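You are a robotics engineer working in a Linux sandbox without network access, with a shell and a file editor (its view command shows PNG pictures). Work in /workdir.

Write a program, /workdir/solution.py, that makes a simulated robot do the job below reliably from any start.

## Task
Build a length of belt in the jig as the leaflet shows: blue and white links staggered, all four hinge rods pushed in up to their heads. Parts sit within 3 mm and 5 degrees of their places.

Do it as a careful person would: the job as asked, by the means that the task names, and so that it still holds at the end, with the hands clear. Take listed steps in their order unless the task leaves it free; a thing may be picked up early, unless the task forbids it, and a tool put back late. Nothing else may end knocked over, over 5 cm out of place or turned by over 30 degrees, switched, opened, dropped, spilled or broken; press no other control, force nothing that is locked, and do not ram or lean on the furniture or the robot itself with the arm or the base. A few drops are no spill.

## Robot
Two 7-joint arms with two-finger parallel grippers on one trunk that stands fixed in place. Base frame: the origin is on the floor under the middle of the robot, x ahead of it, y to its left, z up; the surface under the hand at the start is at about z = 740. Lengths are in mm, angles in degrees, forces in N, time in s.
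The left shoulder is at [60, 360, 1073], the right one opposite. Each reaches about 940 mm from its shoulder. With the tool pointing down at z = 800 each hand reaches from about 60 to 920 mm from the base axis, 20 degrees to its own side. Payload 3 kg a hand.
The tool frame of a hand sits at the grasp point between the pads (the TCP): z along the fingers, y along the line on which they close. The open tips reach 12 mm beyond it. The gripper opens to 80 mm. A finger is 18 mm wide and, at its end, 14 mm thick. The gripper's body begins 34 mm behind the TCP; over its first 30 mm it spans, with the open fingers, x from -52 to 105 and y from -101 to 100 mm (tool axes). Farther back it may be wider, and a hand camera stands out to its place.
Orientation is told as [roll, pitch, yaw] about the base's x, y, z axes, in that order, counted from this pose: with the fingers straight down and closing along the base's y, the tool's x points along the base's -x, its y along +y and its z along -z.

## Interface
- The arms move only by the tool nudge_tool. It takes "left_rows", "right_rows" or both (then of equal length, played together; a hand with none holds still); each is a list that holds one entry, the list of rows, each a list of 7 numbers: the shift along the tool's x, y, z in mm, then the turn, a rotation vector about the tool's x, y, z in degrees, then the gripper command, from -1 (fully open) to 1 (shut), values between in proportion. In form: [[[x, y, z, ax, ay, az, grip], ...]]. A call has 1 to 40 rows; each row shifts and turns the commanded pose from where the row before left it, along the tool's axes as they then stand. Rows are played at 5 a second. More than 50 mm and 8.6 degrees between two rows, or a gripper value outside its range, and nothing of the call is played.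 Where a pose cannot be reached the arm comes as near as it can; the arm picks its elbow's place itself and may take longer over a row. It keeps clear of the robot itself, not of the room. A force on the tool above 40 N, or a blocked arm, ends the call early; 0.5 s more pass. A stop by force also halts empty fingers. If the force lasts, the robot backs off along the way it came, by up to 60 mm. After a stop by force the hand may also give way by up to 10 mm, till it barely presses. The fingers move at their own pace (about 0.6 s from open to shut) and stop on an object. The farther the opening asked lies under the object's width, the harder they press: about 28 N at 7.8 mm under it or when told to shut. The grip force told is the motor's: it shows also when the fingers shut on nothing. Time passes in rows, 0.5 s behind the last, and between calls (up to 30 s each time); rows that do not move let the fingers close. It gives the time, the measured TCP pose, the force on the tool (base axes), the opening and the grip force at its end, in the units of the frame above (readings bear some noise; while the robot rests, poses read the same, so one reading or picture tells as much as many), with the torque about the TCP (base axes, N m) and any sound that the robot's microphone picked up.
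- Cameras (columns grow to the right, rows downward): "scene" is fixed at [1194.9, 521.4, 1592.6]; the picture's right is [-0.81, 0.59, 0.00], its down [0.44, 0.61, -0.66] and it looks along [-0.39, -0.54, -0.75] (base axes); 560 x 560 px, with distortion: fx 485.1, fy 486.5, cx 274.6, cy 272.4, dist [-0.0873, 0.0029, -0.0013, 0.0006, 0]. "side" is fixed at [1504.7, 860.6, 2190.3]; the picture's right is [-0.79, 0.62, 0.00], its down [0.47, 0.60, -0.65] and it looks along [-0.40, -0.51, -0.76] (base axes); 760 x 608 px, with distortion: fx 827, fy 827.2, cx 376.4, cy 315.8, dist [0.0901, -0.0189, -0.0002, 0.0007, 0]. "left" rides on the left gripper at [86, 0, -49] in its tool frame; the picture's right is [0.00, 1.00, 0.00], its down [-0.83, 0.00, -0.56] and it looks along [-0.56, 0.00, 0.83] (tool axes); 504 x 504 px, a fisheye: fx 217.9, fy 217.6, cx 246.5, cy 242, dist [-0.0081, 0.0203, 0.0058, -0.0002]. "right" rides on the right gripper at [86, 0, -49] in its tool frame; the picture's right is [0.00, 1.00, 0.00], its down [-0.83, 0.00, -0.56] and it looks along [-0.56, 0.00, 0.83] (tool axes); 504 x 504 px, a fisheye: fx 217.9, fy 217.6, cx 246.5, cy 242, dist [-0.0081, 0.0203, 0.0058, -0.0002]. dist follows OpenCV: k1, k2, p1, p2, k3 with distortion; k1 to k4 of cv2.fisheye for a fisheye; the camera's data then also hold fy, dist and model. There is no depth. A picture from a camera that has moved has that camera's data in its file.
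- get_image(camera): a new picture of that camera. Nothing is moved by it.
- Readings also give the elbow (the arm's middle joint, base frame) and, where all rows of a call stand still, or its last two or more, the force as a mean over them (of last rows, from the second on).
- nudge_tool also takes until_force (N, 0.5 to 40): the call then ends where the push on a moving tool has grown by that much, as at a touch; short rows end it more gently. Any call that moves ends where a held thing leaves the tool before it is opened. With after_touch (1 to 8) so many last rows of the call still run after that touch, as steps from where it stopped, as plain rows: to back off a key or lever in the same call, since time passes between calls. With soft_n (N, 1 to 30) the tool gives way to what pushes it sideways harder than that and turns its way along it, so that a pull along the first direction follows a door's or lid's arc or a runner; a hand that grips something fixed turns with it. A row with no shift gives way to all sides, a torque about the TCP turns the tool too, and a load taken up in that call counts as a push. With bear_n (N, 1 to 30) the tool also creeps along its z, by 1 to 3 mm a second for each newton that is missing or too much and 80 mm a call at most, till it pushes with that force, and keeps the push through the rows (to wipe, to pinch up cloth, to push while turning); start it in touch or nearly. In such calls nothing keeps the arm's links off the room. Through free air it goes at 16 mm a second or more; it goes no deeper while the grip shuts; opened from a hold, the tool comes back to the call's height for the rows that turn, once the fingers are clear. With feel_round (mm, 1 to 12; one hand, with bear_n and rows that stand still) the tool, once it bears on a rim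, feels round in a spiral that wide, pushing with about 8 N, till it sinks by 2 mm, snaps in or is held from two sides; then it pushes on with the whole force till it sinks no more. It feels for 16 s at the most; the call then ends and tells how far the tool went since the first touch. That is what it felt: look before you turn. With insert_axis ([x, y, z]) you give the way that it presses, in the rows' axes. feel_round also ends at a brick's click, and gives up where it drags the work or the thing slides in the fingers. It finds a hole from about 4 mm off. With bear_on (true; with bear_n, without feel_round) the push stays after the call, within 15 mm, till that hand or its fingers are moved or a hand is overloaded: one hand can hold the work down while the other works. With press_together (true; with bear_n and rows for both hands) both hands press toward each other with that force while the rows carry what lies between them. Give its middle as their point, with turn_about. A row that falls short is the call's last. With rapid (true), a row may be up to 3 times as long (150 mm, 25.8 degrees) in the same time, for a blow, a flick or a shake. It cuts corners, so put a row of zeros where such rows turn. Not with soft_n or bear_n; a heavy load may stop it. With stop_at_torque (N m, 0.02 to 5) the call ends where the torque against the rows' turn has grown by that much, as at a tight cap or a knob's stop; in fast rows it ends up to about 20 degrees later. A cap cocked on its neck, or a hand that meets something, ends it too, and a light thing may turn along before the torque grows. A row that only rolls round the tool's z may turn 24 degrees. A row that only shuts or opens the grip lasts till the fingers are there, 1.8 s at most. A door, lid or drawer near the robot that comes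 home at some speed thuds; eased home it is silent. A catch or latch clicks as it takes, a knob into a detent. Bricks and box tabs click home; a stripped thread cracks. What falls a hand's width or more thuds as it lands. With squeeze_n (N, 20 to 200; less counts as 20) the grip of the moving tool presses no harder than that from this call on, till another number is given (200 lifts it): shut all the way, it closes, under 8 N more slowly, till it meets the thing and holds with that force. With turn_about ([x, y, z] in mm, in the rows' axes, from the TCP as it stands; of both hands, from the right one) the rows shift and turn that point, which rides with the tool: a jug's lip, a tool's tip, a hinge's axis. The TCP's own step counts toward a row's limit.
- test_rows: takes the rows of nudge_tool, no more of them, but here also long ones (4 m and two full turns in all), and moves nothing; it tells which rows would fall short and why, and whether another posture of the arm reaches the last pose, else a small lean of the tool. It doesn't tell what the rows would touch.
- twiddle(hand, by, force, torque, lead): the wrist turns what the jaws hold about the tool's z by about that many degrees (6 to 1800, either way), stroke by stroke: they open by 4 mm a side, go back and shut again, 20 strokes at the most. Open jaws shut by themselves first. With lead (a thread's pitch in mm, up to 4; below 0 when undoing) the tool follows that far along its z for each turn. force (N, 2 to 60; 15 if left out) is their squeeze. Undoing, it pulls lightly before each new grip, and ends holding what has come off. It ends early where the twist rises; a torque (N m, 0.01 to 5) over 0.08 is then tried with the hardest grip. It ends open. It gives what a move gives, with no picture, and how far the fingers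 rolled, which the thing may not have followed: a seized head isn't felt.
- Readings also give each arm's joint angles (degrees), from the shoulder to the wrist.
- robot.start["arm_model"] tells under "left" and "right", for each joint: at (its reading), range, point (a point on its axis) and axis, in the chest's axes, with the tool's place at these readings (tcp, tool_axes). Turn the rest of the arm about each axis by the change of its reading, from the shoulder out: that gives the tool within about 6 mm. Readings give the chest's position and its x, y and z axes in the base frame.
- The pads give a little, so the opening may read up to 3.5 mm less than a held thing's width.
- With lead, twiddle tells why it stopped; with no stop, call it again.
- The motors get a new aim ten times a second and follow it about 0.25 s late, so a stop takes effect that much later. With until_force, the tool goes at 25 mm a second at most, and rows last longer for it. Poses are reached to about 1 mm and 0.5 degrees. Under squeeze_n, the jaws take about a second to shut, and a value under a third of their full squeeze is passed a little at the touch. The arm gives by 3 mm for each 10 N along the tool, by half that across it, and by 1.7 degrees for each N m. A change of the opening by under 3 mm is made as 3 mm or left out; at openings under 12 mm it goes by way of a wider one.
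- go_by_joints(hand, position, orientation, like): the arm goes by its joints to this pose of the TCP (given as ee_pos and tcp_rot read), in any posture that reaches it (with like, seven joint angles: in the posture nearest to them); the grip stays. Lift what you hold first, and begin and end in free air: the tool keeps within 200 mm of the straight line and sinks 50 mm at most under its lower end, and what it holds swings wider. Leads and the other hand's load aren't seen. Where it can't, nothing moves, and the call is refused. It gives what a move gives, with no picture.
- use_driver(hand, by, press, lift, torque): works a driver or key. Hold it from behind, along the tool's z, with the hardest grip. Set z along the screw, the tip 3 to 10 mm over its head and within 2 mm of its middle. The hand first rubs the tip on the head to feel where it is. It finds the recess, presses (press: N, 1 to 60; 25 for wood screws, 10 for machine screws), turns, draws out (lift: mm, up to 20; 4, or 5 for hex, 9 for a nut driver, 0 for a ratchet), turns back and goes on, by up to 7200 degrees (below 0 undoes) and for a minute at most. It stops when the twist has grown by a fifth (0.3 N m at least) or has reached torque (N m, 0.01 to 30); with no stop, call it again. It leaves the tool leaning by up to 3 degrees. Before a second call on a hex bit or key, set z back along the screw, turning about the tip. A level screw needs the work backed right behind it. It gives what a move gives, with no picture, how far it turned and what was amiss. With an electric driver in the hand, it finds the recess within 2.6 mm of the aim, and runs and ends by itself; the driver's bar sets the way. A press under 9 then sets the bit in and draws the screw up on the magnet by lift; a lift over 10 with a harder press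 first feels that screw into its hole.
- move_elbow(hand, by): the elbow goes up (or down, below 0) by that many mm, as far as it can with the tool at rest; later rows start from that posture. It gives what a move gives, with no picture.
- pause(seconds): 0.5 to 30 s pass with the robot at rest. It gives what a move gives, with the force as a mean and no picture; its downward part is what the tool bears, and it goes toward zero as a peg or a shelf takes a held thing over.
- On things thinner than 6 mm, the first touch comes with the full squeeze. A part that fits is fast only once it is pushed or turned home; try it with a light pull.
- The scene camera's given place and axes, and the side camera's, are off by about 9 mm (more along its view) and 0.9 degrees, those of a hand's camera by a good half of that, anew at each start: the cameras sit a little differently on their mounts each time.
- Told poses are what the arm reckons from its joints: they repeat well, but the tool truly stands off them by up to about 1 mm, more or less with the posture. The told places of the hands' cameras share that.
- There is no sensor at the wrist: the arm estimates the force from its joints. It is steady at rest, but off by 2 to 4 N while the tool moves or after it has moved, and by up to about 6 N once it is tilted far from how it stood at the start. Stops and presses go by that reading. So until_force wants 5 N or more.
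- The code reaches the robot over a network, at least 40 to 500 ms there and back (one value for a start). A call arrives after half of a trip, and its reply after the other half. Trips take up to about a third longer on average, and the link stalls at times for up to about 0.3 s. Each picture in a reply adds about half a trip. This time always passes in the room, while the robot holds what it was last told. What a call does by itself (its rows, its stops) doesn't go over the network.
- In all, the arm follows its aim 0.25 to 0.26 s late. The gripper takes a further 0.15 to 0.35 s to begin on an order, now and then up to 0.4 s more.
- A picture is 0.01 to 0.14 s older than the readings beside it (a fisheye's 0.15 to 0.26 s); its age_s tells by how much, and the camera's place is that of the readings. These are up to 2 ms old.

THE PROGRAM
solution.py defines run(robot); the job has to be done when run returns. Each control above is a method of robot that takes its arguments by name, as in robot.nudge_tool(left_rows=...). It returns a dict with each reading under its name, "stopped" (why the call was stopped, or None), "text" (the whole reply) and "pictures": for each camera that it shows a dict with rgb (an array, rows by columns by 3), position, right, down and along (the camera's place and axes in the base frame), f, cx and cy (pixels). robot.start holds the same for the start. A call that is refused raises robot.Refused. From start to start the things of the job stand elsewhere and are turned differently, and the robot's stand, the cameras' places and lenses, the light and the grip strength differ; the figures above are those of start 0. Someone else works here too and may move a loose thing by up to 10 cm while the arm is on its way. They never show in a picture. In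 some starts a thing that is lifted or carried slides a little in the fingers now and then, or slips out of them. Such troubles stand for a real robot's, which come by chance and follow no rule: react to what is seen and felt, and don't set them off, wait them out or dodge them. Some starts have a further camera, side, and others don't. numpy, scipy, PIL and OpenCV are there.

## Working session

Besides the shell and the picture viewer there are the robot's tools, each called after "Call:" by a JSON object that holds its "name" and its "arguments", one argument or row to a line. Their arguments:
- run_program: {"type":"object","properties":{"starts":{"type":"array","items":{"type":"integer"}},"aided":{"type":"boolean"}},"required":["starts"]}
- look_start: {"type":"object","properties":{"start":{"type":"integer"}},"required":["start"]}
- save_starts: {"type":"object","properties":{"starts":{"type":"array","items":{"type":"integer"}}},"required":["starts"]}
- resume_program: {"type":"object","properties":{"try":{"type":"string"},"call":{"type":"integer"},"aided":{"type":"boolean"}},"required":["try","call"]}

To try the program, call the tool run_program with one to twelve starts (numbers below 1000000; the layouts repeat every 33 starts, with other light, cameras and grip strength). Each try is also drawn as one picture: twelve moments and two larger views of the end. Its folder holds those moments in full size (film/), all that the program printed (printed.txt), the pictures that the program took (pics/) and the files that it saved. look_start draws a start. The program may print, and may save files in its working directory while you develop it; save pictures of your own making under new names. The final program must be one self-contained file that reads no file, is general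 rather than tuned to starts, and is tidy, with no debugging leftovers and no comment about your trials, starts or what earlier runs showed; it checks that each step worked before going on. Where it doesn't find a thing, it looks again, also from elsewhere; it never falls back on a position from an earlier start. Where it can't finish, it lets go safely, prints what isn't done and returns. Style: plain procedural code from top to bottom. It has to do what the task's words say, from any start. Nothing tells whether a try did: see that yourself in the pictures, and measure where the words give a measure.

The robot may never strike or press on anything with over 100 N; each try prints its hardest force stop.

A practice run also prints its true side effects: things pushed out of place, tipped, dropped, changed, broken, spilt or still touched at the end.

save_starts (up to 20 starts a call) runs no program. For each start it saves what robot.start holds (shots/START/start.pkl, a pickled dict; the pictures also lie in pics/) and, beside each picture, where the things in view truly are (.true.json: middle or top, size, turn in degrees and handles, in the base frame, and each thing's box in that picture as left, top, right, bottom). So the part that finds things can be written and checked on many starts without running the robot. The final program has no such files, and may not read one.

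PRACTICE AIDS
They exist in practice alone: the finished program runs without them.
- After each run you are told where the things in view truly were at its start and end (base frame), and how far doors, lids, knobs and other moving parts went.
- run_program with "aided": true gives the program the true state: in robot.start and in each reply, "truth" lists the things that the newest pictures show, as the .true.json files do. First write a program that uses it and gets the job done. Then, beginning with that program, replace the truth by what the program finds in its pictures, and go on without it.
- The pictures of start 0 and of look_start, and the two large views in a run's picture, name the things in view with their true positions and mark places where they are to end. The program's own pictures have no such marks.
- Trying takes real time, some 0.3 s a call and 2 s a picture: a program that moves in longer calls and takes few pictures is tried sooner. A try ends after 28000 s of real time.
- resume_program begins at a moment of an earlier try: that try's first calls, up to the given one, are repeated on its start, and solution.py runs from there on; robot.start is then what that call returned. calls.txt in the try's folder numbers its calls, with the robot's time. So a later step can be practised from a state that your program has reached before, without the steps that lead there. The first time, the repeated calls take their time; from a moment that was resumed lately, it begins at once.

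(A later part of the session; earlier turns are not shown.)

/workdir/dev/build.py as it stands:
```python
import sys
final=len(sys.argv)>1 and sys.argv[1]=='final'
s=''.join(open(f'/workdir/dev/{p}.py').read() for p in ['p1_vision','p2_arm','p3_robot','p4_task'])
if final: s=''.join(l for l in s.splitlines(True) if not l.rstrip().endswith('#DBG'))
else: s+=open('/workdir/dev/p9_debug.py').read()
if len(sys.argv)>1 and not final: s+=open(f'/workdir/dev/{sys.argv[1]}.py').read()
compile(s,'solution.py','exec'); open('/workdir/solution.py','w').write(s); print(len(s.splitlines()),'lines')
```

Call:
{"name": "run_program", "arguments": {
  "starts": [133,134,136,138,140,141,142,144,147,148,149,157]
}}

```text
start 133: the program ran to its end; ended at 717 s after 497 calls; force stops 0; side effects: none; picture: runs/017_start133/film.png
truly, at the start (base frame, mm): long belt link middle [691.0, 233.0, 754.0], turned -169.0 degrees; short belt link middle [425.0, 306.0, 754.0], turned 48.0 degrees; long belt link middle [434.0, 214.0, 754.0], turned -177.0 degrees; short belt link middle [730.0, 359.0, 754.0], turned 62.0 degrees; long belt link middle [586.0, 366.0, 754.0], turned 173.0 degrees; short belt link middle [809.0, 52.0, 754.0], turned -87.0 degrees; long belt link middle [337.0, -236.0, 754.0], turned -138.0 degrees; short belt link middle [435.0, -107.0, 754.0], turned -105.0 degrees; hinge rod middle [678.0, -298.0, 759.0], turned -82.0 degrees; hinge rod middle [712.0, -293.0, 759.0], turned -82.0 degrees; hinge rod middle [746.0, -288.0, 759.0], turned -82.0 degrees; hinge rod middle [779.0, -283.0, 759.0], turned -82.0 degrees; rod rest middle [728.0, -284.0, 750.0], turned -82.0 degrees; belt leaflet middle [954.0, -95.0, 873.0], turned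 -91.0 degrees
truly, at the end (base frame, mm): long belt link middle [621.0, 6.0, 784.0], turned 90.0 degrees; short belt link middle [697.0, 81.0, 784.0], turned 90.0 degrees; long belt link middle [659.0, 56.0, 784.0], turned -90.0 degrees; short belt link middle [659.0, -19.0, 784.0], turned -90.0 degrees; long belt link middle [583.0, 56.0, 784.0], turned 90.0 degrees; short belt link middle [621.0, 81.0, 784.0], turned -90.0 degrees; long belt link middle [697.0, 6.0, 784.0], turned -89.0 degrees; short belt link middle [583.0, -19.0, 784.0], turned -90.0 degrees; hinge rod middle [602.0, 23.0, 776.0], turned -90.0 degrees; hinge rod middle [640.0, 23.0, 776.0], turned -90.0 degrees; hinge rod middle [678.0, 23.0, 776.0], turned -90.0 degrees; hinge rod middle [716.0, 23.0, 776.0], turned -89.0 degrees
real time 934 cpu 65

start 134: the program ran to its end; ended at 848 s after 479 calls; force stops 0; side effects: none; picture: runs/017_start134/film.png
truly, at the start (base frame, mm): long belt link middle [848.0, -312.0, 754.0], turned -173.0 degrees; short belt link middle [694.0, -385.0, 754.0], turned -46.0 degrees; long belt link middle [679.0, -204.0, 754.0], turned 113.0 degrees; short belt link middle [824.0, -73.0, 754.0], turned 38.0 degrees; long belt link middle [537.0, -255.0, 754.0], turned 84.0 degrees; short belt link middle [587.0, -373.0, 754.0], turned 125.0 degrees; long belt link middle [428.0, 286.0, 754.0], turned -32.0 degrees; short belt link middle [579.0, 96.0, 754.0], turned 91.0 degrees; hinge rod middle [729.0, 329.0, 759.0], turned 98.0 degrees; hinge rod middle [695.0, 324.0, 759.0], turned 98.0 degrees; hinge rod middle [661.0, 320.0, 759.0], turned 98.0 degrees; hinge rod middle [628.0, 315.0, 759.0], turned 98.0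 degrees; rod rest middle [679.0, 316.0, 750.0], turned 98.0 degrees; belt leaflet middle [377.0, -50.0, 873.0], turned 86.0 degrees
truly, at the end (base frame, mm): long belt link middle [642.0, -56.0, 784.0], turned -90.0 degrees; short belt link middle [680.0, -81.0, 784.0], turned -90.0 degrees; long belt link middle [717.0, -56.0, 784.0], turned 90.0 degrees; short belt link middle [604.0, -81.0, 784.0], turned 90.0 degrees; long belt link middle [603.0, -6.0, 784.0], turned 91.0 degrees; short belt link middle [717.0, 19.0, 784.0], turned 90.0 degrees; long belt link middle [680.0, -6.0, 784.0], turned -90.0 degrees; short belt link middle [641.0, 19.0, 784.0], turned 91.0 degrees; hinge rod middle [584.0, -23.0, 776.0], turned 91.0 degrees; hinge rod middle [622.0, -23.0, 776.0], turned 91.0 degrees; hinge rod middle [660.0, -22.0, 776.0], turned 90.0 degrees; hinge rod middle [698.0, -22.0, 776.0], turned 90.0 degrees; rod rest middle [679.0, 316.0, 750.0], turned 98.0 degrees
real time 991 cpu 59

start 136: the program ran to its end; ended at 868 s after 501 calls; force stops 0; side effects: none; picture: runs/017_start136/film.png
truly, at the start (base frame, mm): long belt link middle [399.0, 76.0, 754.0], turned 80.0 degrees; short belt link middle [393.0, 203.0, 754.0], turned 168.0 degrees; long belt link middle [449.0, 398.0, 754.0], turned 14.0 degrees; short belt link middle [494.0, 316.0, 754.0], turned 174.0 degrees; long belt link middle [707.0, 258.0, 754.0], turned -114.0 degrees; short belt link middle [599.0, 252.0, 754.0], turned 63.0 degrees; long belt link middle [630.0, -134.0, 754.0], turned 167.0 degrees; short belt link middle [499.0, -69.0, 754.0], turned 171.0 degrees; hinge rod middle [510.0, -275.0, 759.0], turned -100.0 degrees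; hinge rod middle [543.0, -281.0, 759.0], turned -100.0 degrees; hinge rod middle [577.0, -286.0, 759.0], turned -100.0 degrees; hinge rod middle [610.0, -292.0, 759.0], turned -100.0 degrees; rod rest middle [561.0, -278.0, 750.0], turned -100.0 degrees
truly, at the end (base frame, mm): long belt link middle [533.0, 106.0, 784.0], turned 90.0 degrees; short belt link middle [571.0, 131.0, 784.0], turned 90.0 degrees; long belt link middle [647.0, 56.0, 784.0], turned 90.0 degrees; short belt link middle [647.0, 131.0, 784.0], turned 90.0 degrees; long belt link middle [609.0, 106.0, 784.0], turned 90.0 degrees; short belt link middle [533.0, 31.0, 784.0], turned -91.0 degrees; long belt link middle [571.0, 56.0, 784.0], turned 90.0 degrees; short belt link middle [609.0, 31.0, 784.0], turned -90.0 degrees; hinge rod middle [666.0, 73.0, 776.0], turned -90.0 degrees; hinge rod middle [590.0, 73.0, 776.0], turned -90.0 degrees; hinge rod middle [552.0, 72.0, 776.0], turned -90.0 degrees; hinge rod middle [628.0, 73.0, 776.0], turned -90.0 degrees; rod rest middle [561.0, -278.0, 750.0], turned -100.0 degrees
real time 1004 cpu 70

start 138: the program ran to its end; ended at 735 s after 457 calls; force stops 0; side effects: none; picture: runs/017_start138/film.png
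truly, at the start (base frame, mm): long belt link middle [637.0, 211.0, 754.0], turned -88.0 degrees; short belt link middle [601.0, 419.0, 754.0], turned -45.0 degrees; long belt link middle [429.0, 139.0, 754.0], turned -101.0 degrees; short belt link middle [760.0, 368.0, 754.0], turned 43.0 degrees; long belt link middle [640.0, 315.0, 754.0], turned 13.0 degrees; short belt link middle [513.0, 361.0, 754.0], turned 65.0 degrees; long belt link middle [513.0, -94.0, 754.0], turned 116.0 degrees; short belt link middle [643.0, -119.0, 754.0], turned -59.0 degrees; hinge rod middle [615.0, -310.0, 759.0], turned -85.0 degrees; hinge rod middle [649.0, -307.0, 759.0], turned -85.0 degrees; hinge rod middle [683.0, -304.0, 759.0], turned -85.0 degrees; hinge rod middle [717.0, -301.0, 759.0], turned -85.0 degrees; rod rest middle [665.0, -299.0, 750.0], turned -85.0 degrees; belt leaflet middle [899.0, -96.0, 873.0], turned -89.0 degrees
truly, at the end (base frame, mm): long belt link middle [659.0, 56.0, 784.0], turned -90.0 degrees; short belt link middle [621.0, 81.0, 784.0], turned -90.0 degrees; long belt link middle [621.0, 6.0, 784.0], turned -90.0 degrees; short belt link middle [659.0, -19.0, 784.0], turned -90.0 degrees; long belt link middle [697.0, 6.0, 784.0], turned -89.0 degrees; short belt link middle [697.0, 81.0, 784.0], turned -90.0 degrees; long belt link middle [583.0, 56.0, 784.0], turned -90.0 degrees; short belt link middle [583.0, -19.0, 784.0], turned -91.0 degrees; hinge rod middle [602.0, 22.0, 776.0], turned -90.0 degrees; hinge rod middle [640.0, 23.0, 776.0], turned -90.0 degrees; hinge rod middle [678.0, 23.0, 776.0], turned -90.0 degrees; hinge rod middle [716.0, 23.0, 776.0], turned -90.0 degrees; rod rest middle [665.0, -299.0, 750.0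], turned -85.0 degrees
real time 934 cpu 56

start 140: the program ran to its end; ended at 812 s after 451 calls; force stops 0; side effects: none; picture: runs/017_start140/film.png
truly, at the start (base frame, mm): long belt link middle [700.0, -260.0, 754.0], turned -13.0 degrees; short belt link middle [834.0, -280.0, 754.0], turned 56.0 degrees; long belt link middle [701.0, -372.0, 754.0], turned -145.0 degrees; short belt link middle [563.0, -265.0, 754.0], turned 55.0 degrees; long belt link middle [555.0, -154.0, 754.0], turned 87.0 degrees; short belt link middle [756.0, -158.0, 754.0], turned 67.0 degrees; long belt link middle [766.0, 206.0, 754.0], turned 165.0 degrees; short belt link middle [646.0, -153.0, 754.0], turned -169.0 degrees; hinge rod middle [841.0, 418.0, 759.0], turned 113.0 degrees; hinge rod middle [809.0, 404.0, 759.0], turned 113.0 degrees; hinge rod middle [778.0, 391.0, 759.0], turned 113.0 degrees; hinge rod middle [747.0, 378.0, 759.0], turned 113.0 degrees; belt leaflet middle [396.0, 81.0, 873.0], turned 87.0 degrees; rod rest middle [796.0, 392.0, 750.0], turned 113.0 degrees
truly, at the end (base frame, mm): long belt link middle [691.0, -6.0, 784.0], turned -90.0 degrees; short belt link middle [653.0, -31.0, 784.0], turned 90.0 degrees; long belt link middle [729.0, 44.0, 784.0], turned -90.0 degrees; short belt link middle [730.0, -31.0, 784.0], turned 90.0 degrees; long belt link middle [653.0, 44.0, 784.0], turned 90.0 degrees; short belt link middle [691.0, 69.0, 784.0], turned 90.0 degrees; long belt link middle [768.0, -6.0, 784.0], turned -90.0 degrees; short belt link middle [767.0, 69.0, 784.0], turned -89.0 degrees; hinge rod middle [634.0, 27.0, 776.0], turned 90.0 degrees; hinge rod middle [672.0, 27.0, 776.0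], turned 90.0 degrees; hinge rod middle [710.0, 27.0, 776.0], turned 90.0 degrees; hinge rod middle [748.0, 27.0, 776.0], turned 90.0 degrees
real time 952 cpu 53

start 141: the program ran to its end; ended at 716 s after 496 calls; force stops 0; side effects: none; picture: runs/017_start141/film.png
truly, at the start (base frame, mm): long belt link middle [846.0, -3.0, 754.0], turned 50.0 degrees; short belt link middle [589.0, -275.0, 754.0], turned 149.0 degrees; long belt link middle [733.0, -126.0, 754.0], turned 105.0 degrees; short belt link middle [496.0, -190.0, 754.0], turned 116.0 degrees; long belt link middle [608.0, -180.0, 754.0], turned 167.0 degrees; short belt link middle [801.0, -278.0, 754.0], turned -139.0 degrees; long belt link middle [674.0, 218.0, 754.0], turned 16.0 degrees; short belt link middle [571.0, 268.0, 754.0], turned -4.0 degrees; hinge rod middle [790.0, 407.0, 759.0], turned 63.0 degrees; hinge rod middle [759.0, 423.0, 759.0], turned 63.0 degrees; hinge rod middle [729.0, 438.0, 759.0], turned 63.0 degrees; hinge rod middle [699.0, 453.0, 759.0], turned 63.0 degrees; belt leaflet middle [377.0, 105.0, 873.0], turned 89.0 degrees; rod rest middle [741.0, 425.0, 750.0], turned 63.0 degrees
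truly, at the end (base frame, mm): long belt link middle [679.0, 94.0, 784.0], turned 90.0 degrees; short belt link middle [679.0, 19.0, 784.0], turned -90.0 degrees; long belt link middle [603.0, 94.0, 784.0], turned 90.0 degrees; short belt link middle [603.0, 19.0, 784.0], turned 90.0 degrees; long belt link middle [641.0, 44.0, 784.0], turned 90.0 degrees; short belt link middle [640.0, 119.0, 784.0], turned -90.0 degrees; long belt link middle [717.0, 44.0, 784.0], turned -89.0 degrees; short belt link middle [717.0, 119.0, 784.0], turned 90.0 degrees; hinge rod middle [584.0, 77.0, 776.0], turned 90.0 degrees; hinge rod middle [621.0, 77.0, 776.0], turned 90.0 degrees; hinge rod middle [660.0, 77.0, 776.0], turned 90.0 degrees; hinge rod middle [698.0, 77.0, 776.0], turned 90.0 degrees
real time 920 cpu 66

start 142: the program ran to its end; ended at 816 s after 512 calls; force stops 0; side effects: none; picture: runs/017_start142/film.png
truly, at the start (base frame, mm): long belt link middle [415.0, 127.0, 754.0], turned 45.0 degrees; short belt link middle [883.0, 333.0, 754.0], turned 0.0 degrees; long belt link middle [568.0, 222.0, 754.0], turned -90.0 degrees; short belt link middle [714.0, 408.0, 754.0], turned 75.0 degrees; long belt link middle [696.0, 245.0, 754.0], turned -149.0 degrees; short belt link middle [590.0, 331.0, 754.0], turned 114.0 degrees; long belt link middle [778.0, -382.0, 754.0], turned -169.0 degrees; short belt link middle [484.0, -105.0, 754.0], turned -147.0 degrees; hinge rod middle [476.0, -363.0, 759.0], turned -53.0 degrees; hinge rod middle [503.0, -342.0, 759.0], turned -53.0 degrees; hinge rod middle [530.0, -321.0, 759.0], turned -53.0 degrees; hinge rod middle [557.0, -301.0, 759.0], turned -53.0 degrees; rod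 rest middle [513.0, -327.0, 750.0], turned -53.0 degrees; belt leaflet middle [872.0, -64.0, 873.0], turned -99.0 degrees
truly, at the end (base frame, mm): long belt link middle [621.0, 6.0, 784.0], turned 90.0 degrees; short belt link middle [697.0, 81.0, 784.0], turned -90.0 degrees; long belt link middle [583.0, 56.0, 784.0], turned -90.0 degrees; short belt link middle [621.0, 81.0, 784.0], turned -90.0 degrees; long belt link middle [659.0, 56.0, 784.0], turned 90.0 degrees; short belt link middle [583.0, -19.0, 784.0], turned 90.0 degrees; long belt link middle [697.0, 6.0, 784.0], turned -89.0 degrees; short belt link middle [659.0, -19.0, 784.0], turned 90.0 degrees; hinge rod middle [602.0, 23.0, 776.0], turned -90.0 degrees; hinge rod middle [716.0, 23.0, 776.0], turned -89.0 degrees; hinge rod middle [640.0, 23.0, 776.0], turned -90.0 degrees; hinge rod middle [678.0, 23.0, 776.0], turned -90.0 degrees; rod rest middle [513.0, -327.0, 750.0], turned -53.0 degrees
real time 1037 cpu 67

start 144: the program ran to its end; ended at 674 s after 438 calls; force stops 0; side effects: none; picture: runs/017_start144/film.png
truly, at the start (base frame, mm): long belt link middle [442.0, -52.0, 754.0], turned -102.0 degrees; short belt link middle [408.0, 322.0, 754.0], turned -72.0 degrees; long belt link middle [590.0, 241.0, 754.0], turned -96.0 degrees; short belt link middle [568.0, 407.0, 754.0], turned -56.0 degrees; long belt link middle [741.0, 205.0, 754.0], turned 157.0 degrees; short belt link middle [411.0, 59.0, 754.0], turned 169.0 degrees; long belt link middle [644.0, -129.0, 754.0], turned 89.0 degrees; short belt link middle [782.0, -37.0, 754.0], turned -31.0 degrees; hinge rod middle [487.0, -295.0, 759.0], turned -112.0 degrees; hinge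 rod middle [518.0, -308.0, 759.0], turned -112.0 degrees; hinge rod middle [550.0, -321.0, 759.0], turned -112.0 degrees; hinge rod middle [581.0, -334.0, 759.0], turned -112.0 degrees; rod rest middle [536.0, -309.0, 750.0], turned -112.0 degrees
truly, at the end (base frame, mm): long belt link middle [583.0, 56.0, 784.0], turned -90.0 degrees; short belt link middle [659.0, -19.0, 784.0], turned -90.0 degrees; long belt link middle [620.0, 6.0, 784.0], turned -90.0 degrees; short belt link middle [621.0, 81.0, 784.0], turned -90.0 degrees; long belt link middle [697.0, 6.0, 784.0], turned 91.0 degrees; short belt link middle [582.0, -19.0, 784.0], turned 90.0 degrees; long belt link middle [659.0, 56.0, 784.0], turned 90.0 degrees; short belt link middle [697.0, 81.0, 784.0], turned 90.0 degrees; hinge rod middle [716.0, 23.0, 776.0], turned -89.0 degrees; hinge rod middle [678.0, 23.0, 776.0], turned -90.0 degrees; hinge rod middle [640.0, 23.0, 776.0], turned -90.0 degrees; hinge rod middle [601.0, 23.0, 776.0], turned -90.0 degrees; rod rest middle [536.0, -309.0, 750.0], turned -112.0 degrees
real time 872 cpu 58

start 147: the program ran to its end; ended at 846 s after 508 calls; force stops 0; side effects: none; picture: runs/017_start147/film.png
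truly, at the start (base frame, mm): long belt link middle [600.0, 360.0, 754.0], turned -47.0 degrees; short belt link middle [826.0, 306.0, 754.0], turned 115.0 degrees; long belt link middle [571.0, 115.0, 754.0], turned -44.0 degrees; short belt link middle [638.0, 262.0, 754.0], turned 99.0 degrees; long belt link middle [380.0, 23.0, 754.0], turned 178.0 degrees; short belt link middle [412.0, 121.0, 754.0], turned 70.0 degrees; long belt link middle [414.0, -118.0, 754.0], turned 55.0 degrees; short belt link middle [655.0, -307.0, 754.0], turned 148.0 degrees; hinge rod middle [389.0, -342.0, 759.0], turned -76.0 degrees; hinge rod middle [422.0, -334.0, 759.0], turned -76.0 degrees; hinge rod middle [455.0, -325.0, 759.0], turned -76.0 degrees; hinge rod middle [488.0, -317.0, 759.0], turned -76.0 degrees; rod rest middle [438.0, -324.0, 750.0], turned -76.0 degrees; belt leaflet middle [847.0, 19.0, 873.0], turned -104.0 degrees
truly, at the end (base frame, mm): long belt link middle [570.0, -44.0, 784.0], turned -90.0 degrees; short belt link middle [646.0, 31.0, 784.0], turned 90.0 degrees; long belt link middle [647.0, -44.0, 784.0], turned -89.0 degrees; short belt link middle [533.0, -69.0, 784.0], turned 91.0 degrees; long belt link middle [608.0, 6.0, 784.0], turned 90.0 degrees; short belt link middle [570.0, 31.0, 784.0], turned 90.0 degrees; long belt link middle [532.0, 6.0, 784.0], turned 90.0 degrees; short belt link middle [608.0, -69.0, 784.0], turned 91.0 degrees; hinge rod middle [665.0, -27.0, 776.0], turned -89.0 degrees; hinge rod middle [627.0, -27.0, 776.0], turned -89.0 degrees; hinge rod middle [551.0, -27.0, 776.0], turned -90.0 degrees; hinge rod middle [589.0, -27.0, 776.0], turned -90.0 degrees; rod rest middle [438.0, -324.0, 750.0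], turned -76.0 degrees
real time 1038 cpu 75

start 148: the program ran to its end; ended at 864 s after 492 calls; force stops 0; side effects: none; picture: runs/017_start148/film.png
truly, at the start (base frame, mm): long belt link middle [802.0, -168.0, 754.0], turned 92.0 degrees; short belt link middle [875.0, -376.0, 754.0], turned 64.0 degrees; long belt link middle [504.0, -307.0, 754.0], turned -77.0 degrees; short belt link middle [800.0, -288.0, 754.0], turned -95.0 degrees; long belt link middle [654.0, -151.0, 754.0], turned 2.0 degrees; short belt link middle [876.0, -43.0, 754.0], turned -94.0 degrees; long belt link middle [549.0, 432.0, 754.0], turned -97.0 degrees; short belt link middle [767.0, 181.0, 754.0], turned 105.0 degrees; hinge rod middle [873.0, 374.0, 759.0], turned 93.0 degrees; hinge rod middle [839.0, 372.0, 759.0], turned 93.0 degrees; hinge rod middle [805.0, 370.0, 759.0], turned 93.0 degrees; hinge rod middle [771.0, 368.0, 759.0], turned 93.0 degrees; belt leaflet middle [425.0, 10.0, 873.0], turned 83.0 degrees; rod rest middle [822.0, 365.0, 750.0], turned 93.0 degrees
truly, at the end (base frame, mm): long belt link middle [692.0, -6.0, 784.0], turned 90.0 degrees; short belt link middle [653.0, -31.0, 784.0], turned 90.0 degrees; long belt link middle [653.0, 44.0, 784.0], turned -89.0 degrees; short belt link middle [691.0, 69.0, 784.0], turned -90.0 degrees; long belt link middle [729.0, 44.0, 784.0], turned 90.0 degrees; short belt link middle [729.0, -31.0, 784.0], turned 90.0 degrees; long belt link middle [768.0, -6.0, 784.0], turned -90.0 degrees; short belt link middle [768.0, 69.0, 784.0], turned 90.0 degrees; hinge rod middle [634.0, 27.0, 776.0], turned 91.0 degrees; hinge rod middle [672.0, 28.0, 776.0], turned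 90.0 degrees; hinge rod middle [710.0, 27.0, 776.0], turned 90.0 degrees; hinge rod middle [748.0, 28.0, 776.0], turned 90.0 degrees
real time 1048 cpu 56

start 149: the program ran to its end; ended at 813 s after 559 calls; force stops 0; side effects: none; picture: runs/017_start149/film.png
truly, at the start (base frame, mm): long belt link middle [860.0, -87.0, 754.0], turned -99.0 degrees; short belt link middle [759.0, -481.0, 754.0], turned -151.0 degrees; long belt link middle [899.0, -267.0, 754.0], turned -71.0 degrees; short belt link middle [622.0, -446.0, 754.0], turned -151.0 degrees; long belt link middle [683.0, -328.0, 754.0], turned 54.0 degrees; short belt link middle [556.0, -525.0, 754.0], turned -2.0 degrees; long belt link middle [764.0, 43.0, 754.0], turned -48.0 degrees; short belt link middle [566.0, 140.0, 754.0], turned -96.0 degrees; hinge rod middle [752.0, 203.0, 759.0], turned 78.0 degrees; hinge rod middle [719.0, 210.0, 759.0], turned 78.0 degrees; hinge rod middle [686.0, 217.0, 759.0], turned 78.0 degrees; hinge rod middle [653.0, 224.0, 759.0], turned 78.0 degrees; rod rest middle [701.0, 208.0, 750.0], turned 78.0 degrees; belt leaflet middle [397.0, -198.0, 873.0], turned 92.0 degrees
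truly, at the end (base frame, mm): long belt link middle [603.0, -106.0, 784.0], turned -89.0 degrees; short belt link middle [603.0, -181.0, 784.0], turned -90.0 degrees; long belt link middle [641.0, -156.0, 784.0], turned -90.0 degrees; short belt link middle [717.0, -81.0, 784.0], turned -89.0 degrees; long belt link middle [717.0, -156.0, 784.0], turned 90.0 degrees; short belt link middle [679.0, -181.0, 784.0], turned 90.0 degrees; long belt link middle [679.0, -106.0, 784.0], turned -90.0 degrees; short belt link middle [641.0, -81.0, 784.0], turned -90.0 degrees; hinge rod middle [584.0, -123.0, 776.0], turned 91.0 degrees; hinge rod middle [622.0, -122.0, 776.0], turned 90.0 degrees; hinge rod middle [660.0, -122.0, 776.0], turned 90.0 degrees; hinge rod middle [698.0, -123.0, 776.0], turned 90.0 degrees; belt leaflet middle [397.0, -198.0, 873.0], turned 92.0 degrees
real time 1018 cpu 69

start 157: the program ran to its end; ended at 731 s after 490 calls; force stops 0; side effects: none; picture: runs/017_start157/film.png
truly, at the start (base frame, mm): long belt link middle [643.0, -141.0, 754.0], turned -168.0 degrees; short belt link middle [600.0, -277.0, 754.0], turned 134.0 degrees; long belt link middle [738.0, -366.0, 754.0], turned 22.0 degrees; short belt link middle [814.0, -156.0, 754.0], turned -11.0 degrees; long belt link middle [532.0, -120.0, 754.0], turned 87.0 degrees; short belt link middle [725.0, -233.0, 754.0], turned 55.0 degrees; long belt link middle [641.0, 462.0, 754.0], turned 173.0 degrees; short belt link middle [854.0, 124.0, 754.0], turned 71.0 degrees; hinge rod middle [850.0, 300.0, 759.0], turned 107.0 degrees; hinge rod middle [817.0, 290.0, 759.0], turned 107.0 degrees; hinge rod middle [785.0, 280.0, 759.0],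 turned 107.0 degrees; hinge rod middle [752.0, 270.0, 759.0], turned 107.0 degrees; belt leaflet middle [373.0, -23.0, 873.0], turned 85.0 degrees
truly, at the end (base frame, mm): long belt link middle [717.0, -6.0, 784.0], turned -90.0 degrees; short belt link middle [717.0, 69.0, 784.0], turned 90.0 degrees; long belt link middle [603.0, 44.0, 784.0], turned 91.0 degrees; short belt link middle [603.0, -31.0, 784.0], turned 90.0 degrees; long belt link middle [642.0, -6.0, 784.0], turned 90.0 degrees; short belt link middle [679.0, -31.0, 784.0], turned 90.0 degrees; long belt link middle [679.0, 44.0, 784.0], turned 90.0 degrees; short belt link middle [642.0, 69.0, 784.0], turned 90.0 degrees; hinge rod middle [584.0, 27.0, 776.0], turned 91.0 degrees; hinge rod middle [622.0, 27.0, 776.0], turned 90.0 degrees; hinge rod middle [661.0, 27.0, 776.0], turned 90.0 degrees; hinge rod middle [698.0, 27.0, 776.0], turned 90.0 degrees
real time 925 cpu 60
```

```bash
cd /workdir; cp solution.py dev/bak5/solution_017.py; for d in runs/017_*; do echo "${d:14}: $(grep -E 'NOT IN|LOST|MISSED|FIND|FALLEN|DRAWN|REFUSED' $d/log.txt | cut -d' ' -f1,5-12 | cut -c1-60 | tr '\n' ';') pushes $(grep -c pushed $d/log.txt) gaps $(grep 'ROD GAP' $d/log.txt | tail -4 | sed 's/.*\[\(\S*\) .*\] /\1:/' | tr '\n' ' ')"; done; grep -h "in hand rod" runs/017_*/log.txt | awk '{t=$12; if (t+0>0.5||t+0<-0.5) print}' | cut -c1-100 | head -20; grep -h "threading" runs/017_*/log.txt | sed 's/.*) //' | awk '{print $3,$4}' | tr -d ']' | awk '{y+=$1;z+=$2;yy+=$1*$1;zz+=$2*$2;if($2>m)m=$2;if($2<l)l=$2}END{print NR,y/NR,z/NR,sqrt(yy/NR),sqrt(zz/NR),l,m}'
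```

```text
133:  pushes 4 gaps -0.9:0.72 -0.7:0.64 -0.6:0.69 -0.8:0.72 
134:  pushes 4 gaps -0.9:0.73 -0.4:0.76 -1.1:0.76 -1.0:0.86 
136: 454s LOST white [596.7 200.7 800.4] [-121.0 6.2 30.4];461s FIND AGAIN white [596.7 200.7 800.4];485s LOST white [598.6 205.1 782.4] [-125.3 8.1 12.4];492s FIND AGAIN white [598.6 205.1 782.4]; pushes 4 gaps -1.5:0.75 -1.2:0.75 -1.2:0.78 -0.4:0.77 
138:  pushes 4 gaps -0.5:0.76 -1.1:0.73 -1.3:0.77 -0.5:0.81 
140:  pushes 4 gaps -1.8:0.71 -1.3:0.76 -1.8:0.84 -1.7:0.73 
141: 110s LOST blue [845.0 -3.8 772.3] [-73.8 -184.9 2.3];114s FIND AGAIN blue [845.0 -3.8 772.3];135s LOST blue [843.9 -3.9 772.2] [-73.9 -183.8 2.2];138s FIND AGAIN blue [843.9 -3.9 772.2]; pushes 4 gaps -0.7:0.64 -0.7:0.66 -0.8:0.72 -0.7:0.73 
142: 201s LOST white [680.7 243.5 784.9] [-214.1 40.6 14.9];207s FIND AGAIN white [680.7 243.5 784.9];413s LOST white [819.7 241.8 778.0] [-212.4 179.6 8.0];419s FIND AGAIN white [819.7 241.8 778.0];612s FIND AGAIN rod [627.7 -265.5 784.7]; pushes 4 gaps -1.2:0.70 0.2:0.73 -1.1:0.75 -0.6:0.82 
144:  pushes 4 gaps -0.8:0.78 -1.8:0.68 -0.9:0.75 -0.9:0.75 
147: 125s LOST blue [570.1 115.6 783.7] [-135.8 -19.4 13.7];131s FIND AGAIN blue [570.1 115.6 783.7];296s LOST blue [599.1 359.6 773.6] [-379.8 9.8 3.6];302s FIND AGAIN blue [599.1 359.6 773.6];376s LOST blue [435.3 19.4 795.1] [-39.7 -154.3 25.1];383s FIND AGAIN blue [435.3 19.4 795.1]; pushes 4 gaps -1.2:0.67 -1.1:0.73 -1.3:0.79 -1.5:0.74 
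148:  pushes 4 gaps -0.7:0.85 -1.0:0.81 -1.2:0.73 -1.3:0.74 
149: 115s LOST blue [872.3 -91.3 773.2] [38.2 -211.9 3.2];118s FIND AGAIN blue [872.3 -91.3 773.2];668s FIND AGAIN rod [647.2 148.9 785.6];679s FIND AGAIN rod [684.4 194.6 746.2]; pushes 4 gaps -1.2:0.77 -0.5:0.79 -0.8:0.81 -0.8:0.85 
157:  pushes 4 gaps -1.1:0.83 -1.0:0.84 -1.1:0.82 -1.0:0.80 
608s c380 #51 r in hand rod [-0.6 -0.0 -0.5] [-0.0 -2.3 0.1] 0.74 0.74
699s c484 #65 l in hand rod [-0.2 -0.2 -0.5] [-0.0 1.2 0.1] 0.59 0.59
48 -0.0833333 -0.1125 0.489047 0.500833 -0.8 2.1
```

View /workdir/runs/017_start147/film.png

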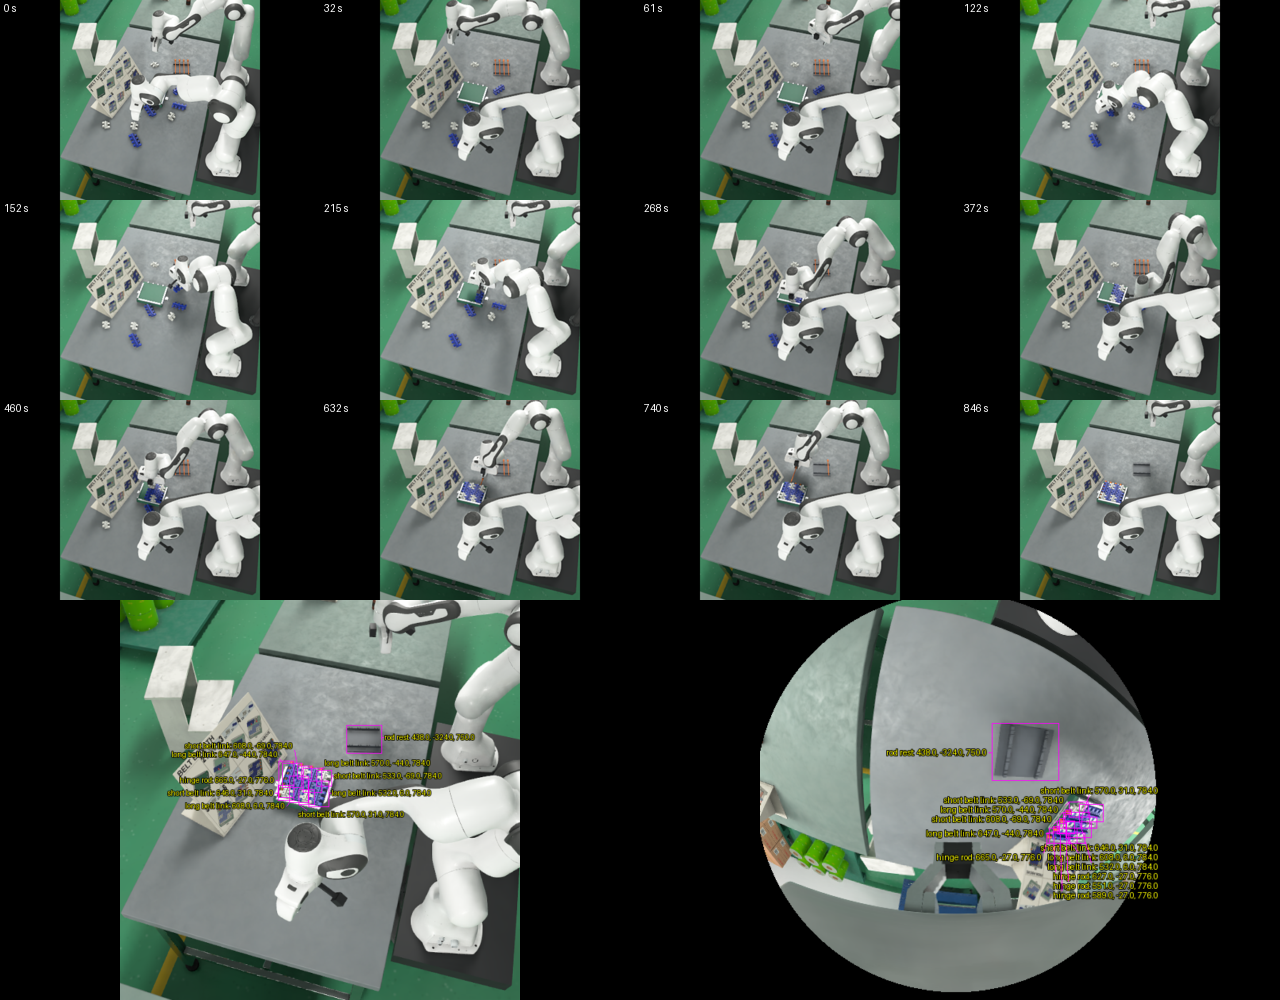

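```bash
cd /workdir/dev
python3 build.py h_drop
```

```text
1707 lines
```

Call:
{"name": "run_program", "arguments": {
  "starts": [133,138,144,157],
  "aided": true
}}

```text
start 133: the program ran to its end; ended at 1873 s after 1172 calls; force stops 0; side effects: none; picture: runs/018_start133/film.png
truly, at the start (base frame, mm): long belt link middle [691.0, 233.0, 754.0], turned -169.0 degrees; short belt link middle [425.0, 306.0, 754.0], turned 48.0 degrees; long belt link middle [434.0, 214.0, 754.0], turned -177.0 degrees; short belt link middle [730.0, 359.0, 754.0], turned 62.0 degrees; long belt link middle [586.0, 366.0, 754.0], turned 173.0 degrees; short belt link middle [809.0, 52.0, 754.0], turned -87.0 degrees; long belt link middle [337.0, -236.0, 754.0], turned -138.0 degrees; short belt link middle [435.0, -107.0, 754.0], turned -105.0 degrees; hinge rod middle [678.0, -298.0, 759.0], turned -82.0 degrees; hinge rod middle [712.0, -293.0, 759.0], turned -82.0 degrees; hinge rod middle [746.0, -288.0, 759.0], turned -82.0 degrees; hinge rod middle [779.0, -283.0, 759.0], turned -82.0 degrees; rod rest middle [728.0, -284.0, 750.0], turned -82.0 degrees; belt leaflet middle [954.0, -95.0, 873.0], turned -91.0 degrees
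truly, at the end (base frame, mm): long belt link middle [620.0, 6.0, 784.0], turned 90.0 degrees; short belt link middle [696.0, 81.0, 784.0], turned -90.0 degrees; long belt link middle [697.0, 6.0, 784.0], turned -89.0 degrees; short belt link middle [659.0, -19.0, 784.0], turned -89.0 degrees; long belt link middle [582.0, 56.0, 784.0], turned 90.0 degrees; short belt link middle [582.0, -19.0, 784.0], turned -90.0 degrees; long belt link middle [659.0, 56.0, 784.0], turned -90.0 degrees; short belt link middle [620.0, 81.0, 784.0], turned -90.0 degrees; hinge rod middle [581.0, -80.0, 773.0], turned -100.0 degrees; hinge rod middle [601.0, 23.0, 776.0], turned -90.0 degrees; hinge rod middle [640.0, 23.0, 776.0], turned -90.0 degrees; hinge rod middle [678.0, 23.0, 776.0], turned -89.0 degrees
Not done: the rod behind row 4 is not pushed home.
real time 2237 cpu 478

start 138: the program ran to its end; ended at 2260 s after 1270 calls; force stops 0; side effects: none; picture: runs/018_start138/film.png
truly, at the start (base frame, mm): long belt link middle [637.0, 211.0, 754.0], turned -88.0 degrees; short belt link middle [601.0, 419.0, 754.0], turned -45.0 degrees; long belt link middle [429.0, 139.0, 754.0], turned -101.0 degrees; short belt link middle [760.0, 368.0, 754.0], turned 43.0 degrees; long belt link middle [640.0, 315.0, 754.0], turned 13.0 degrees; short belt link middle [513.0, 361.0, 754.0], turned 65.0 degrees; long belt link middle [513.0, -94.0, 754.0], turned 116.0 degrees; short belt link middle [643.0, -119.0, 754.0], turned -59.0 degrees; hinge rod middle [615.0, -310.0, 759.0], turned -85.0 degrees; hinge rod middle [649.0, -307.0, 759.0], turned -85.0 degrees; hinge rod middle [683.0, -304.0, 759.0], turned -85.0 degrees; hinge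 rod middle [717.0, -301.0, 759.0], turned -85.0 degrees; rod rest middle [665.0, -299.0, 750.0], turned -85.0 degrees; belt leaflet middle [899.0, -96.0, 873.0], turned -89.0 degrees
truly, at the end (base frame, mm): long belt link middle [697.0, 6.0, 784.0], turned -90.0 degrees; short belt link middle [583.0, -19.0, 784.0], turned -91.0 degrees; long belt link middle [621.0, 5.0, 784.0], turned -90.0 degrees; short belt link middle [621.0, 80.0, 784.0], turned -91.0 degrees; long belt link middle [659.0, 56.0, 784.0], turned -90.0 degrees; short belt link middle [697.0, 80.0, 784.0], turned -90.0 degrees; long belt link middle [583.0, 56.0, 784.0], turned -90.0 degrees; short belt link middle [659.0, -19.0, 784.0], turned 91.0 degrees; hinge rod middle [678.0, 23.0, 776.0], turned -89.0 degrees; hinge rod middle [602.0, 22.0, 776.0], turned -90.0 degrees; hinge rod middle [640.0, 21.0, 776.0], turned -90.0 degrees; hinge rod middle [624.0, -68.0, 777.0], turned -97.0 degrees; rod rest middle [665.0, -304.0, 750.0], turned -86.0 degrees
Not done: the rod behind row 4 is not pushed home.
real time 2834 cpu 492

start 144: the program ran to its end; ended at 1406 s after 815 calls; force stops 0; side effects: none; picture: runs/018_start144/film.png
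truly, at the start (base frame, mm): long belt link middle [442.0, -52.0, 754.0], turned -102.0 degrees; short belt link middle [408.0, 322.0, 754.0], turned -72.0 degrees; long belt link middle [590.0, 241.0, 754.0], turned -96.0 degrees; short belt link middle [568.0, 407.0, 754.0], turned -56.0 degrees; long belt link middle [741.0, 205.0, 754.0], turned 157.0 degrees; short belt link middle [411.0, 59.0, 754.0], turned 169.0 degrees; long belt link middle [644.0, -129.0, 754.0], turned 89.0 degrees; short belt link middle [782.0, -37.0, 754.0], turned -31.0 degrees; hinge rod middle [487.0, -295.0, 759.0], turned -112.0 degrees; hinge rod middle [518.0, -308.0, 759.0], turned -112.0 degrees; hinge rod middle [550.0, -321.0, 759.0], turned -112.0 degrees; hinge rod middle [581.0, -334.0, 759.0], turned -112.0 degrees; rod rest middle [536.0, -309.0, 750.0], turned -112.0 degrees
truly, at the end (base frame, mm): long belt link middle [583.0, 55.0, 784.0], turned -91.0 degrees; short belt link middle [659.0, -21.0, 784.0], turned -90.0 degrees; long belt link middle [659.0, 55.0, 784.0], turned -90.0 degrees; short belt link middle [621.0, 79.0, 784.0], turned -90.0 degrees; long belt link middle [741.0, 205.0, 754.0], turned 157.0 degrees; short belt link middle [583.0, -20.0, 784.0], turned 90.0 degrees; long belt link middle [620.0, 4.0, 784.0], turned 90.0 degrees; short belt link middle [621.0, 200.0, 753.0], turned -104.0 degrees; hinge rod middle [487.0, -295.0, 759.0], turned -112.0 degrees; hinge rod middle [518.0, -308.0, 759.0], turned -112.0 degrees; hinge rod middle [550.0, -321.0, 759.0], turned -112.0 degrees; hinge rod middle [581.0, -334.0, 759.0], turned -112.0 degrees; rod rest middle [536.0, -309.0, 750.0], turned -112.0 degrees
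Not done: the white link of row 4 is not in its place.
Not done: the blue link of row 4 is not in its place.
Not done: the rod behind row 1 is not pushed home.
Not done: the rod behind row 2 is not pushed home.
Not done: the rod behind row 3 is not pushed home.
Not done: the rod behind row 4 is not pushed home.
real time 1709 cpu 505

start 157: the program ran to its end; ended at 1422 s after 856 calls; force stops 0; side effects: none; picture: runs/018_start157/film.png
truly, at the start (base frame, mm): long belt link middle [643.0, -141.0, 754.0], turned -168.0 degrees; short belt link middle [600.0, -277.0, 754.0], turned 134.0 degrees; long belt link middle [738.0, -366.0, 754.0], turned 22.0 degrees; short belt link middle [814.0, -156.0, 754.0], turned -11.0 degrees; long belt link middle [532.0, -120.0, 754.0], turned 87.0 degrees; short belt link middle [725.0, -233.0, 754.0], turned 55.0 degrees; long belt link middle [641.0, 462.0, 754.0], turned 173.0 degrees; short belt link middle [854.0, 124.0, 754.0], turned 71.0 degrees; hinge rod middle [850.0, 300.0, 759.0], turned 107.0 degrees; hinge rod middle [817.0, 290.0, 759.0], turned 107.0 degrees; hinge rod middle [785.0, 280.0, 759.0], turned 107.0 degrees; hinge rod middle [752.0, 270.0, 759.0], turned 107.0 degrees; belt leaflet middle [373.0, -23.0, 873.0], turned 85.0 degrees
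truly, at the end (base frame, mm): long belt link middle [717.0, -5.0, 784.0], turned -90.0 degrees; short belt link middle [717.0, 70.0, 784.0], turned 90.0 degrees; long belt link middle [597.0, 21.0, 802.0], turned 85.0 degrees; short belt link middle [604.0, -31.0, 784.0], turned 90.0 degrees; long belt link middle [641.0, -5.0, 784.0], turned -90.0 degrees; short belt link middle [679.0, -30.0, 784.0], turned 90.0 degrees; long belt link middle [679.0, 45.0, 784.0], turned -90.0 degrees; short belt link middle [641.0, 70.0, 784.0], turned 90.0 degrees; hinge rod middle [850.0, 300.0, 759.0], turned 107.0 degrees; hinge rod middle [817.0, 290.0, 759.0], turned 107.0 degrees; hinge rod middle [785.0, 280.0, 759.0], turned 107.0 degrees; hinge rod middle [752.0, 270.0, 759.0], turned 107.0 degrees
Not done: the blue link of row 4 is not in its place.
Not done: the rod behind row 1 is not pushed home.
Not done: the rod behind row 2 is not pushed home.
Not done: the rod behind row 3 is not pushed home.
Not done: the rod behind row 4 is not pushed home.
real time 1626 cpu 381
```

```bash
cd /workdir; for d in runs/018_*; do echo "== ${d:14}"; grep -E 'TESTDROP|NOT IN|MISSED|FALLEN|DRAWN|REFUSED|found|set down|pushed' $d/log.txt | awk '/TESTDROP/{f=1} f' | cut -d' ' -f1,2,3,5-14 | cut -c1-90 | awk '!/found/ || ++n<7' | head -34; done
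```

```text
== 133
196s c123 #19 TESTDROP white [89.0 23.6 36.0]
211s c132 #20 found white [661.6 -177.9 740.0] 107.90 0.54
335s c227 #31 TESTDROP blue [1.1 33.2 36.0]
362s c245 #34 FALLEN blue 0.77 [669.6 25.6 777.4] 123.80 9.03
447s c286 #39 TESTDROP blue [-87.4 -40.7 36.0]
475s c304 #42 FALLEN blue 0.30 [597.5 121.2 774.6] 114.07 40.67
715s c462 #63 TESTDROP white [-30.8 21.8 36.0]
735s c475 #65 found blue [604.9 157.7 740.0] 162.09 0.51
744s c480 #66 FALLEN white 0.70 [662.3 60.8 797.7] 61.69 0.65
812s c527 #71 TESTDROP blue [52.2 29.2 36.0]
840s c545 #74 FALLEN blue 0.70 [689.1 -16.1 780.9] 79.73 21.40
906s c591 #80 TESTDROP rod [108.2 -46.6 43.0]
931s c609 #83 FALLEN rod 0.81 [578.4 -147.5 748.1] -96.07 20.45
1012s c637 #87 pushed [-2.1 0.3 -0.7] [0.9, -2.3, 1.1]
1073s c678 #92 pushed [-2.0 0.1 -1.3] [0.9, -2.1, 0.7]
1092s c692 #94 TESTDROP rod [154.3 -12.1 43.0]
1104s c701 #95 found rod [660.8 -139.0 745.9] -144.33 0.64
1113s c707 #96 MISSED 20.80
1123s c715 #97 MISSED 20.50
1136s c725 #98 MISSED 20.80
1147s c733 #99 MISSED 20.80
1171s c752 #103 FALLEN rod 0.86 [660.5 -139.0 745.9] -144.26 1.25
1200s c758 #104 MISSED 20.80
1210s c766 #105 MISSED 20.50
1271s c807 #109 pushed [-2.1 0.9 -0.8] [0.3, -3.1, 2.4]
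1388s c897 #125 FALLEN rod 0.47 [597.7 13.1 807.9] 79.96 20.23
1543s c991 #141 FALLEN rod 0.52 [572.8 -129.3 755.1] -99.93 20.23
1681s c1074 #156 FALLEN rod 0.52 [596.6 6.2 805.3] 79.94 20.17
1837s c1168 #172 FALLEN rod 0.50 [598.3 15.6 809.0] 80.08 20.24
== 138
191s c108 #17 TESTDROP white [71.3 -44.5 36.0]
223s c126 #20 FALLEN white 0.32 [581.0 12.9 783.1] 87.75 1.89
436s c243 #38 found white [559.5 -103.2 740.0] 161.59 0.57
436s c243 #38 FALLEN white 0.82 [556.4 -138.9 749.2] 84.82 22.79
587s c331 #47 TESTDROP blue [-34.0 44.1 36.0]
618s c349 #50 FALLEN blue 0.85 [688.0 64.9 774.5] 87.77 5.58
694s c397 #55 TESTDROP blue [89.2 -86.1 36.0]
710s c406 #56 found blue [507.6 -55.7 740.0] 86.28 0.72
835s c488 #65 TESTDROP white [6.5 82.8 36.0]
868s c506 #68 FALLEN white 0.84 [712.5 26.6 775.7] 69.06 13.49
942s c554 #73 TESTDROP blue [-31.4 -3.4 36.0]
973s c572 #76 FALLEN blue 0.77 [637.5 61.6 797.4] 106.14 0.18
1058s c626 #82 TESTDROP rod [117.6 35.2 43.0]
1088s c644 #85 FALLEN rod 0.57 [622.1 -27.6 788.5] 95.67 13.08
1185s c683 #89 pushed [-2.4 0.1 -1.4] [-1.1, -3.7, 0.7]
1224s c713 #94 NOT IN False
1232s c719 #95 NOT IN False
1247s c731 #96 NOT IN False
1261s c743 #98 NOT IN False
1276s c755 #100 NOT IN False
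1323s c782 #103 pushed [-2.1 0.7 0.9] [-0.1, -4.5, 0.2]
1346s c796 #105 TESTDROP rod [129.4 23.0 43.0]
1375s c814 #108 FALLEN rod 0.56 [689.4 -129.6 750.8] -86.73 22.32
1433s c832 #112 FALLEN rod 0.76 [641.9 -205.1 747.9] -86.45 9.38
1524s c875 #118 pushed [8.4 1.3 4.0] [-0.8, -0.3, 0.1]
1537s c883 #119 pushed [5.6 1.7 3.2] [-1.4, -0.7, 1.3]
1560s c893 #120 DRAWN 49.53 16.20
1578s c902 #121 pushed [11.2 2.0 5.8] [-1.9, -2.2, -0.1]
1596s c915 #122 pushed [22.2 1.5 2.5] [-2.4, -2.7, 1.9]
1619s c925 #123 DRAWN 55.81 16.20
1640s c934 #124 pushed [-2.6 1.2 -1.4] [-1.6, -11.1, -1.1]
1674s c957 #128 found rod [684.1 -225.7 759.0] -87.14 0.58
1692s c969 #131 found rod [698.9 -223.0 759.0] -88.92 0.56
1714s c985 #133 TESTDROP rod [156.4 2.7 43.0]
== 144
161s c98 #15 TESTDROP white [51.4 60.7 36.0]
191s c116 #18 FALLEN white 0.86 [670.0 -12.8 769.7] 107.61 0.27
310s c198 #27 TESTDROP blue [26.0 -6.2 36.0]
340s c216 #30 FALLEN blue 0.84 [635.4 4.5 777.7] 110.54 9.02
408s c262 #35 TESTDROP blue [-22.8 10.0 36.0]
437s c280 #38 FALLEN blue 0.82 [669.4 54.6 769.9] 89.60 0.43
494s c317 #44 found white [501.1 294.2 740.0] 104.70 0.71
573s c371 #49 TESTDROP white [-75.2 -4.0 36.0]
603s c389 #52 FALLEN white 0.33 [620.9 79.8 780.3] 90.32 4.50
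752s c469 #65 found blue [740.9 204.6 740.0] 156.37 0.52
772s c481 #67 found rod [522.5 -389.5 758.9] -111.89 0.73
772s c481 #67 found rod [459.4 -364.2 758.9] -111.90 0.70
772s c481 #67 found rod [553.9 -402.2 759.0] -111.95 0.69
772s c481 #67 found rod [491.0 -376.7 759.0] -111.88 0.67
875s c548 #79 FALLEN white 0.36 [620.2 78.8 781.6] 91.37 1.33
1042s c638 #94 FALLEN white 0.29 [657.4 -18.8 781.3] 95.36 3.69
1202s c721 #109 FALLEN white 0.38 [621.6 77.1 784.5] 89.10 4.42
1369s c811 #124 FALLEN white 0.31 [657.2 -18.4 781.6] 94.10 2.79
== 157
215s c136 #19 TESTDROP white [40.6 -58.1 36.0]
244s c154 #22 FALLEN white 0.75 [707.2 57.0 784.6] 122.30 38.14
392s c244 #32 found blue [697.7 521.7 740.0] 171.87 0.76
412s c257 #33 TESTDROP blue [88.6 8.0 36.0]
442s c275 #36 FALLEN blue 0.84 [638.6 149.9 760.1] 60.80 24.20
530s c318 #41 TESTDROP blue [55.4 -50.8 36.0]
559s c336 #44 FALLEN blue 0.81 [710.5 75.7 798.0] 65.41 0.15
671s c416 #53 TESTDROP white [35.5 -5.3 36.0]
702s c434 #56 FALLEN white 0.74 [665.7 55.7 797.6] 121.72 0.36
775s c484 #61 TESTDROP blue [-14.1 57.1 36.0]
804s c502 #64 FALLEN blue 0.76 [599.4 17.9 788.4] 88.92 20.88
841s c510 #65 found rod [761.8 350.6 759.0] 106.74 0.65
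841s c510 #65 found rod [729.5 341.2 759.0] 106.92 0.63
841s c510 #65 found rod [826.9 370.6 759.1] 106.55 0.63
841s c510 #65 found rod [794.5 360.6 759.0] 106.88 0.61
948s c589 #79 FALLEN blue 0.69 [599.5 17.7 788.4] 88.79 21.07
984s c597 #80 found rod [795.0 361.1 759.0] 107.14 0.67
1100s c679 #94 FALLEN blue 0.71 [599.6 16.7 789.1] 88.55 20.80
1238s c762 #109 FALLEN blue 0.71 [599.5 17.6 788.7] 88.83 21.01
1389s c852 #124 FALLEN blue 0.79 [599.3 17.0 788.8] 88.49 20.77
```

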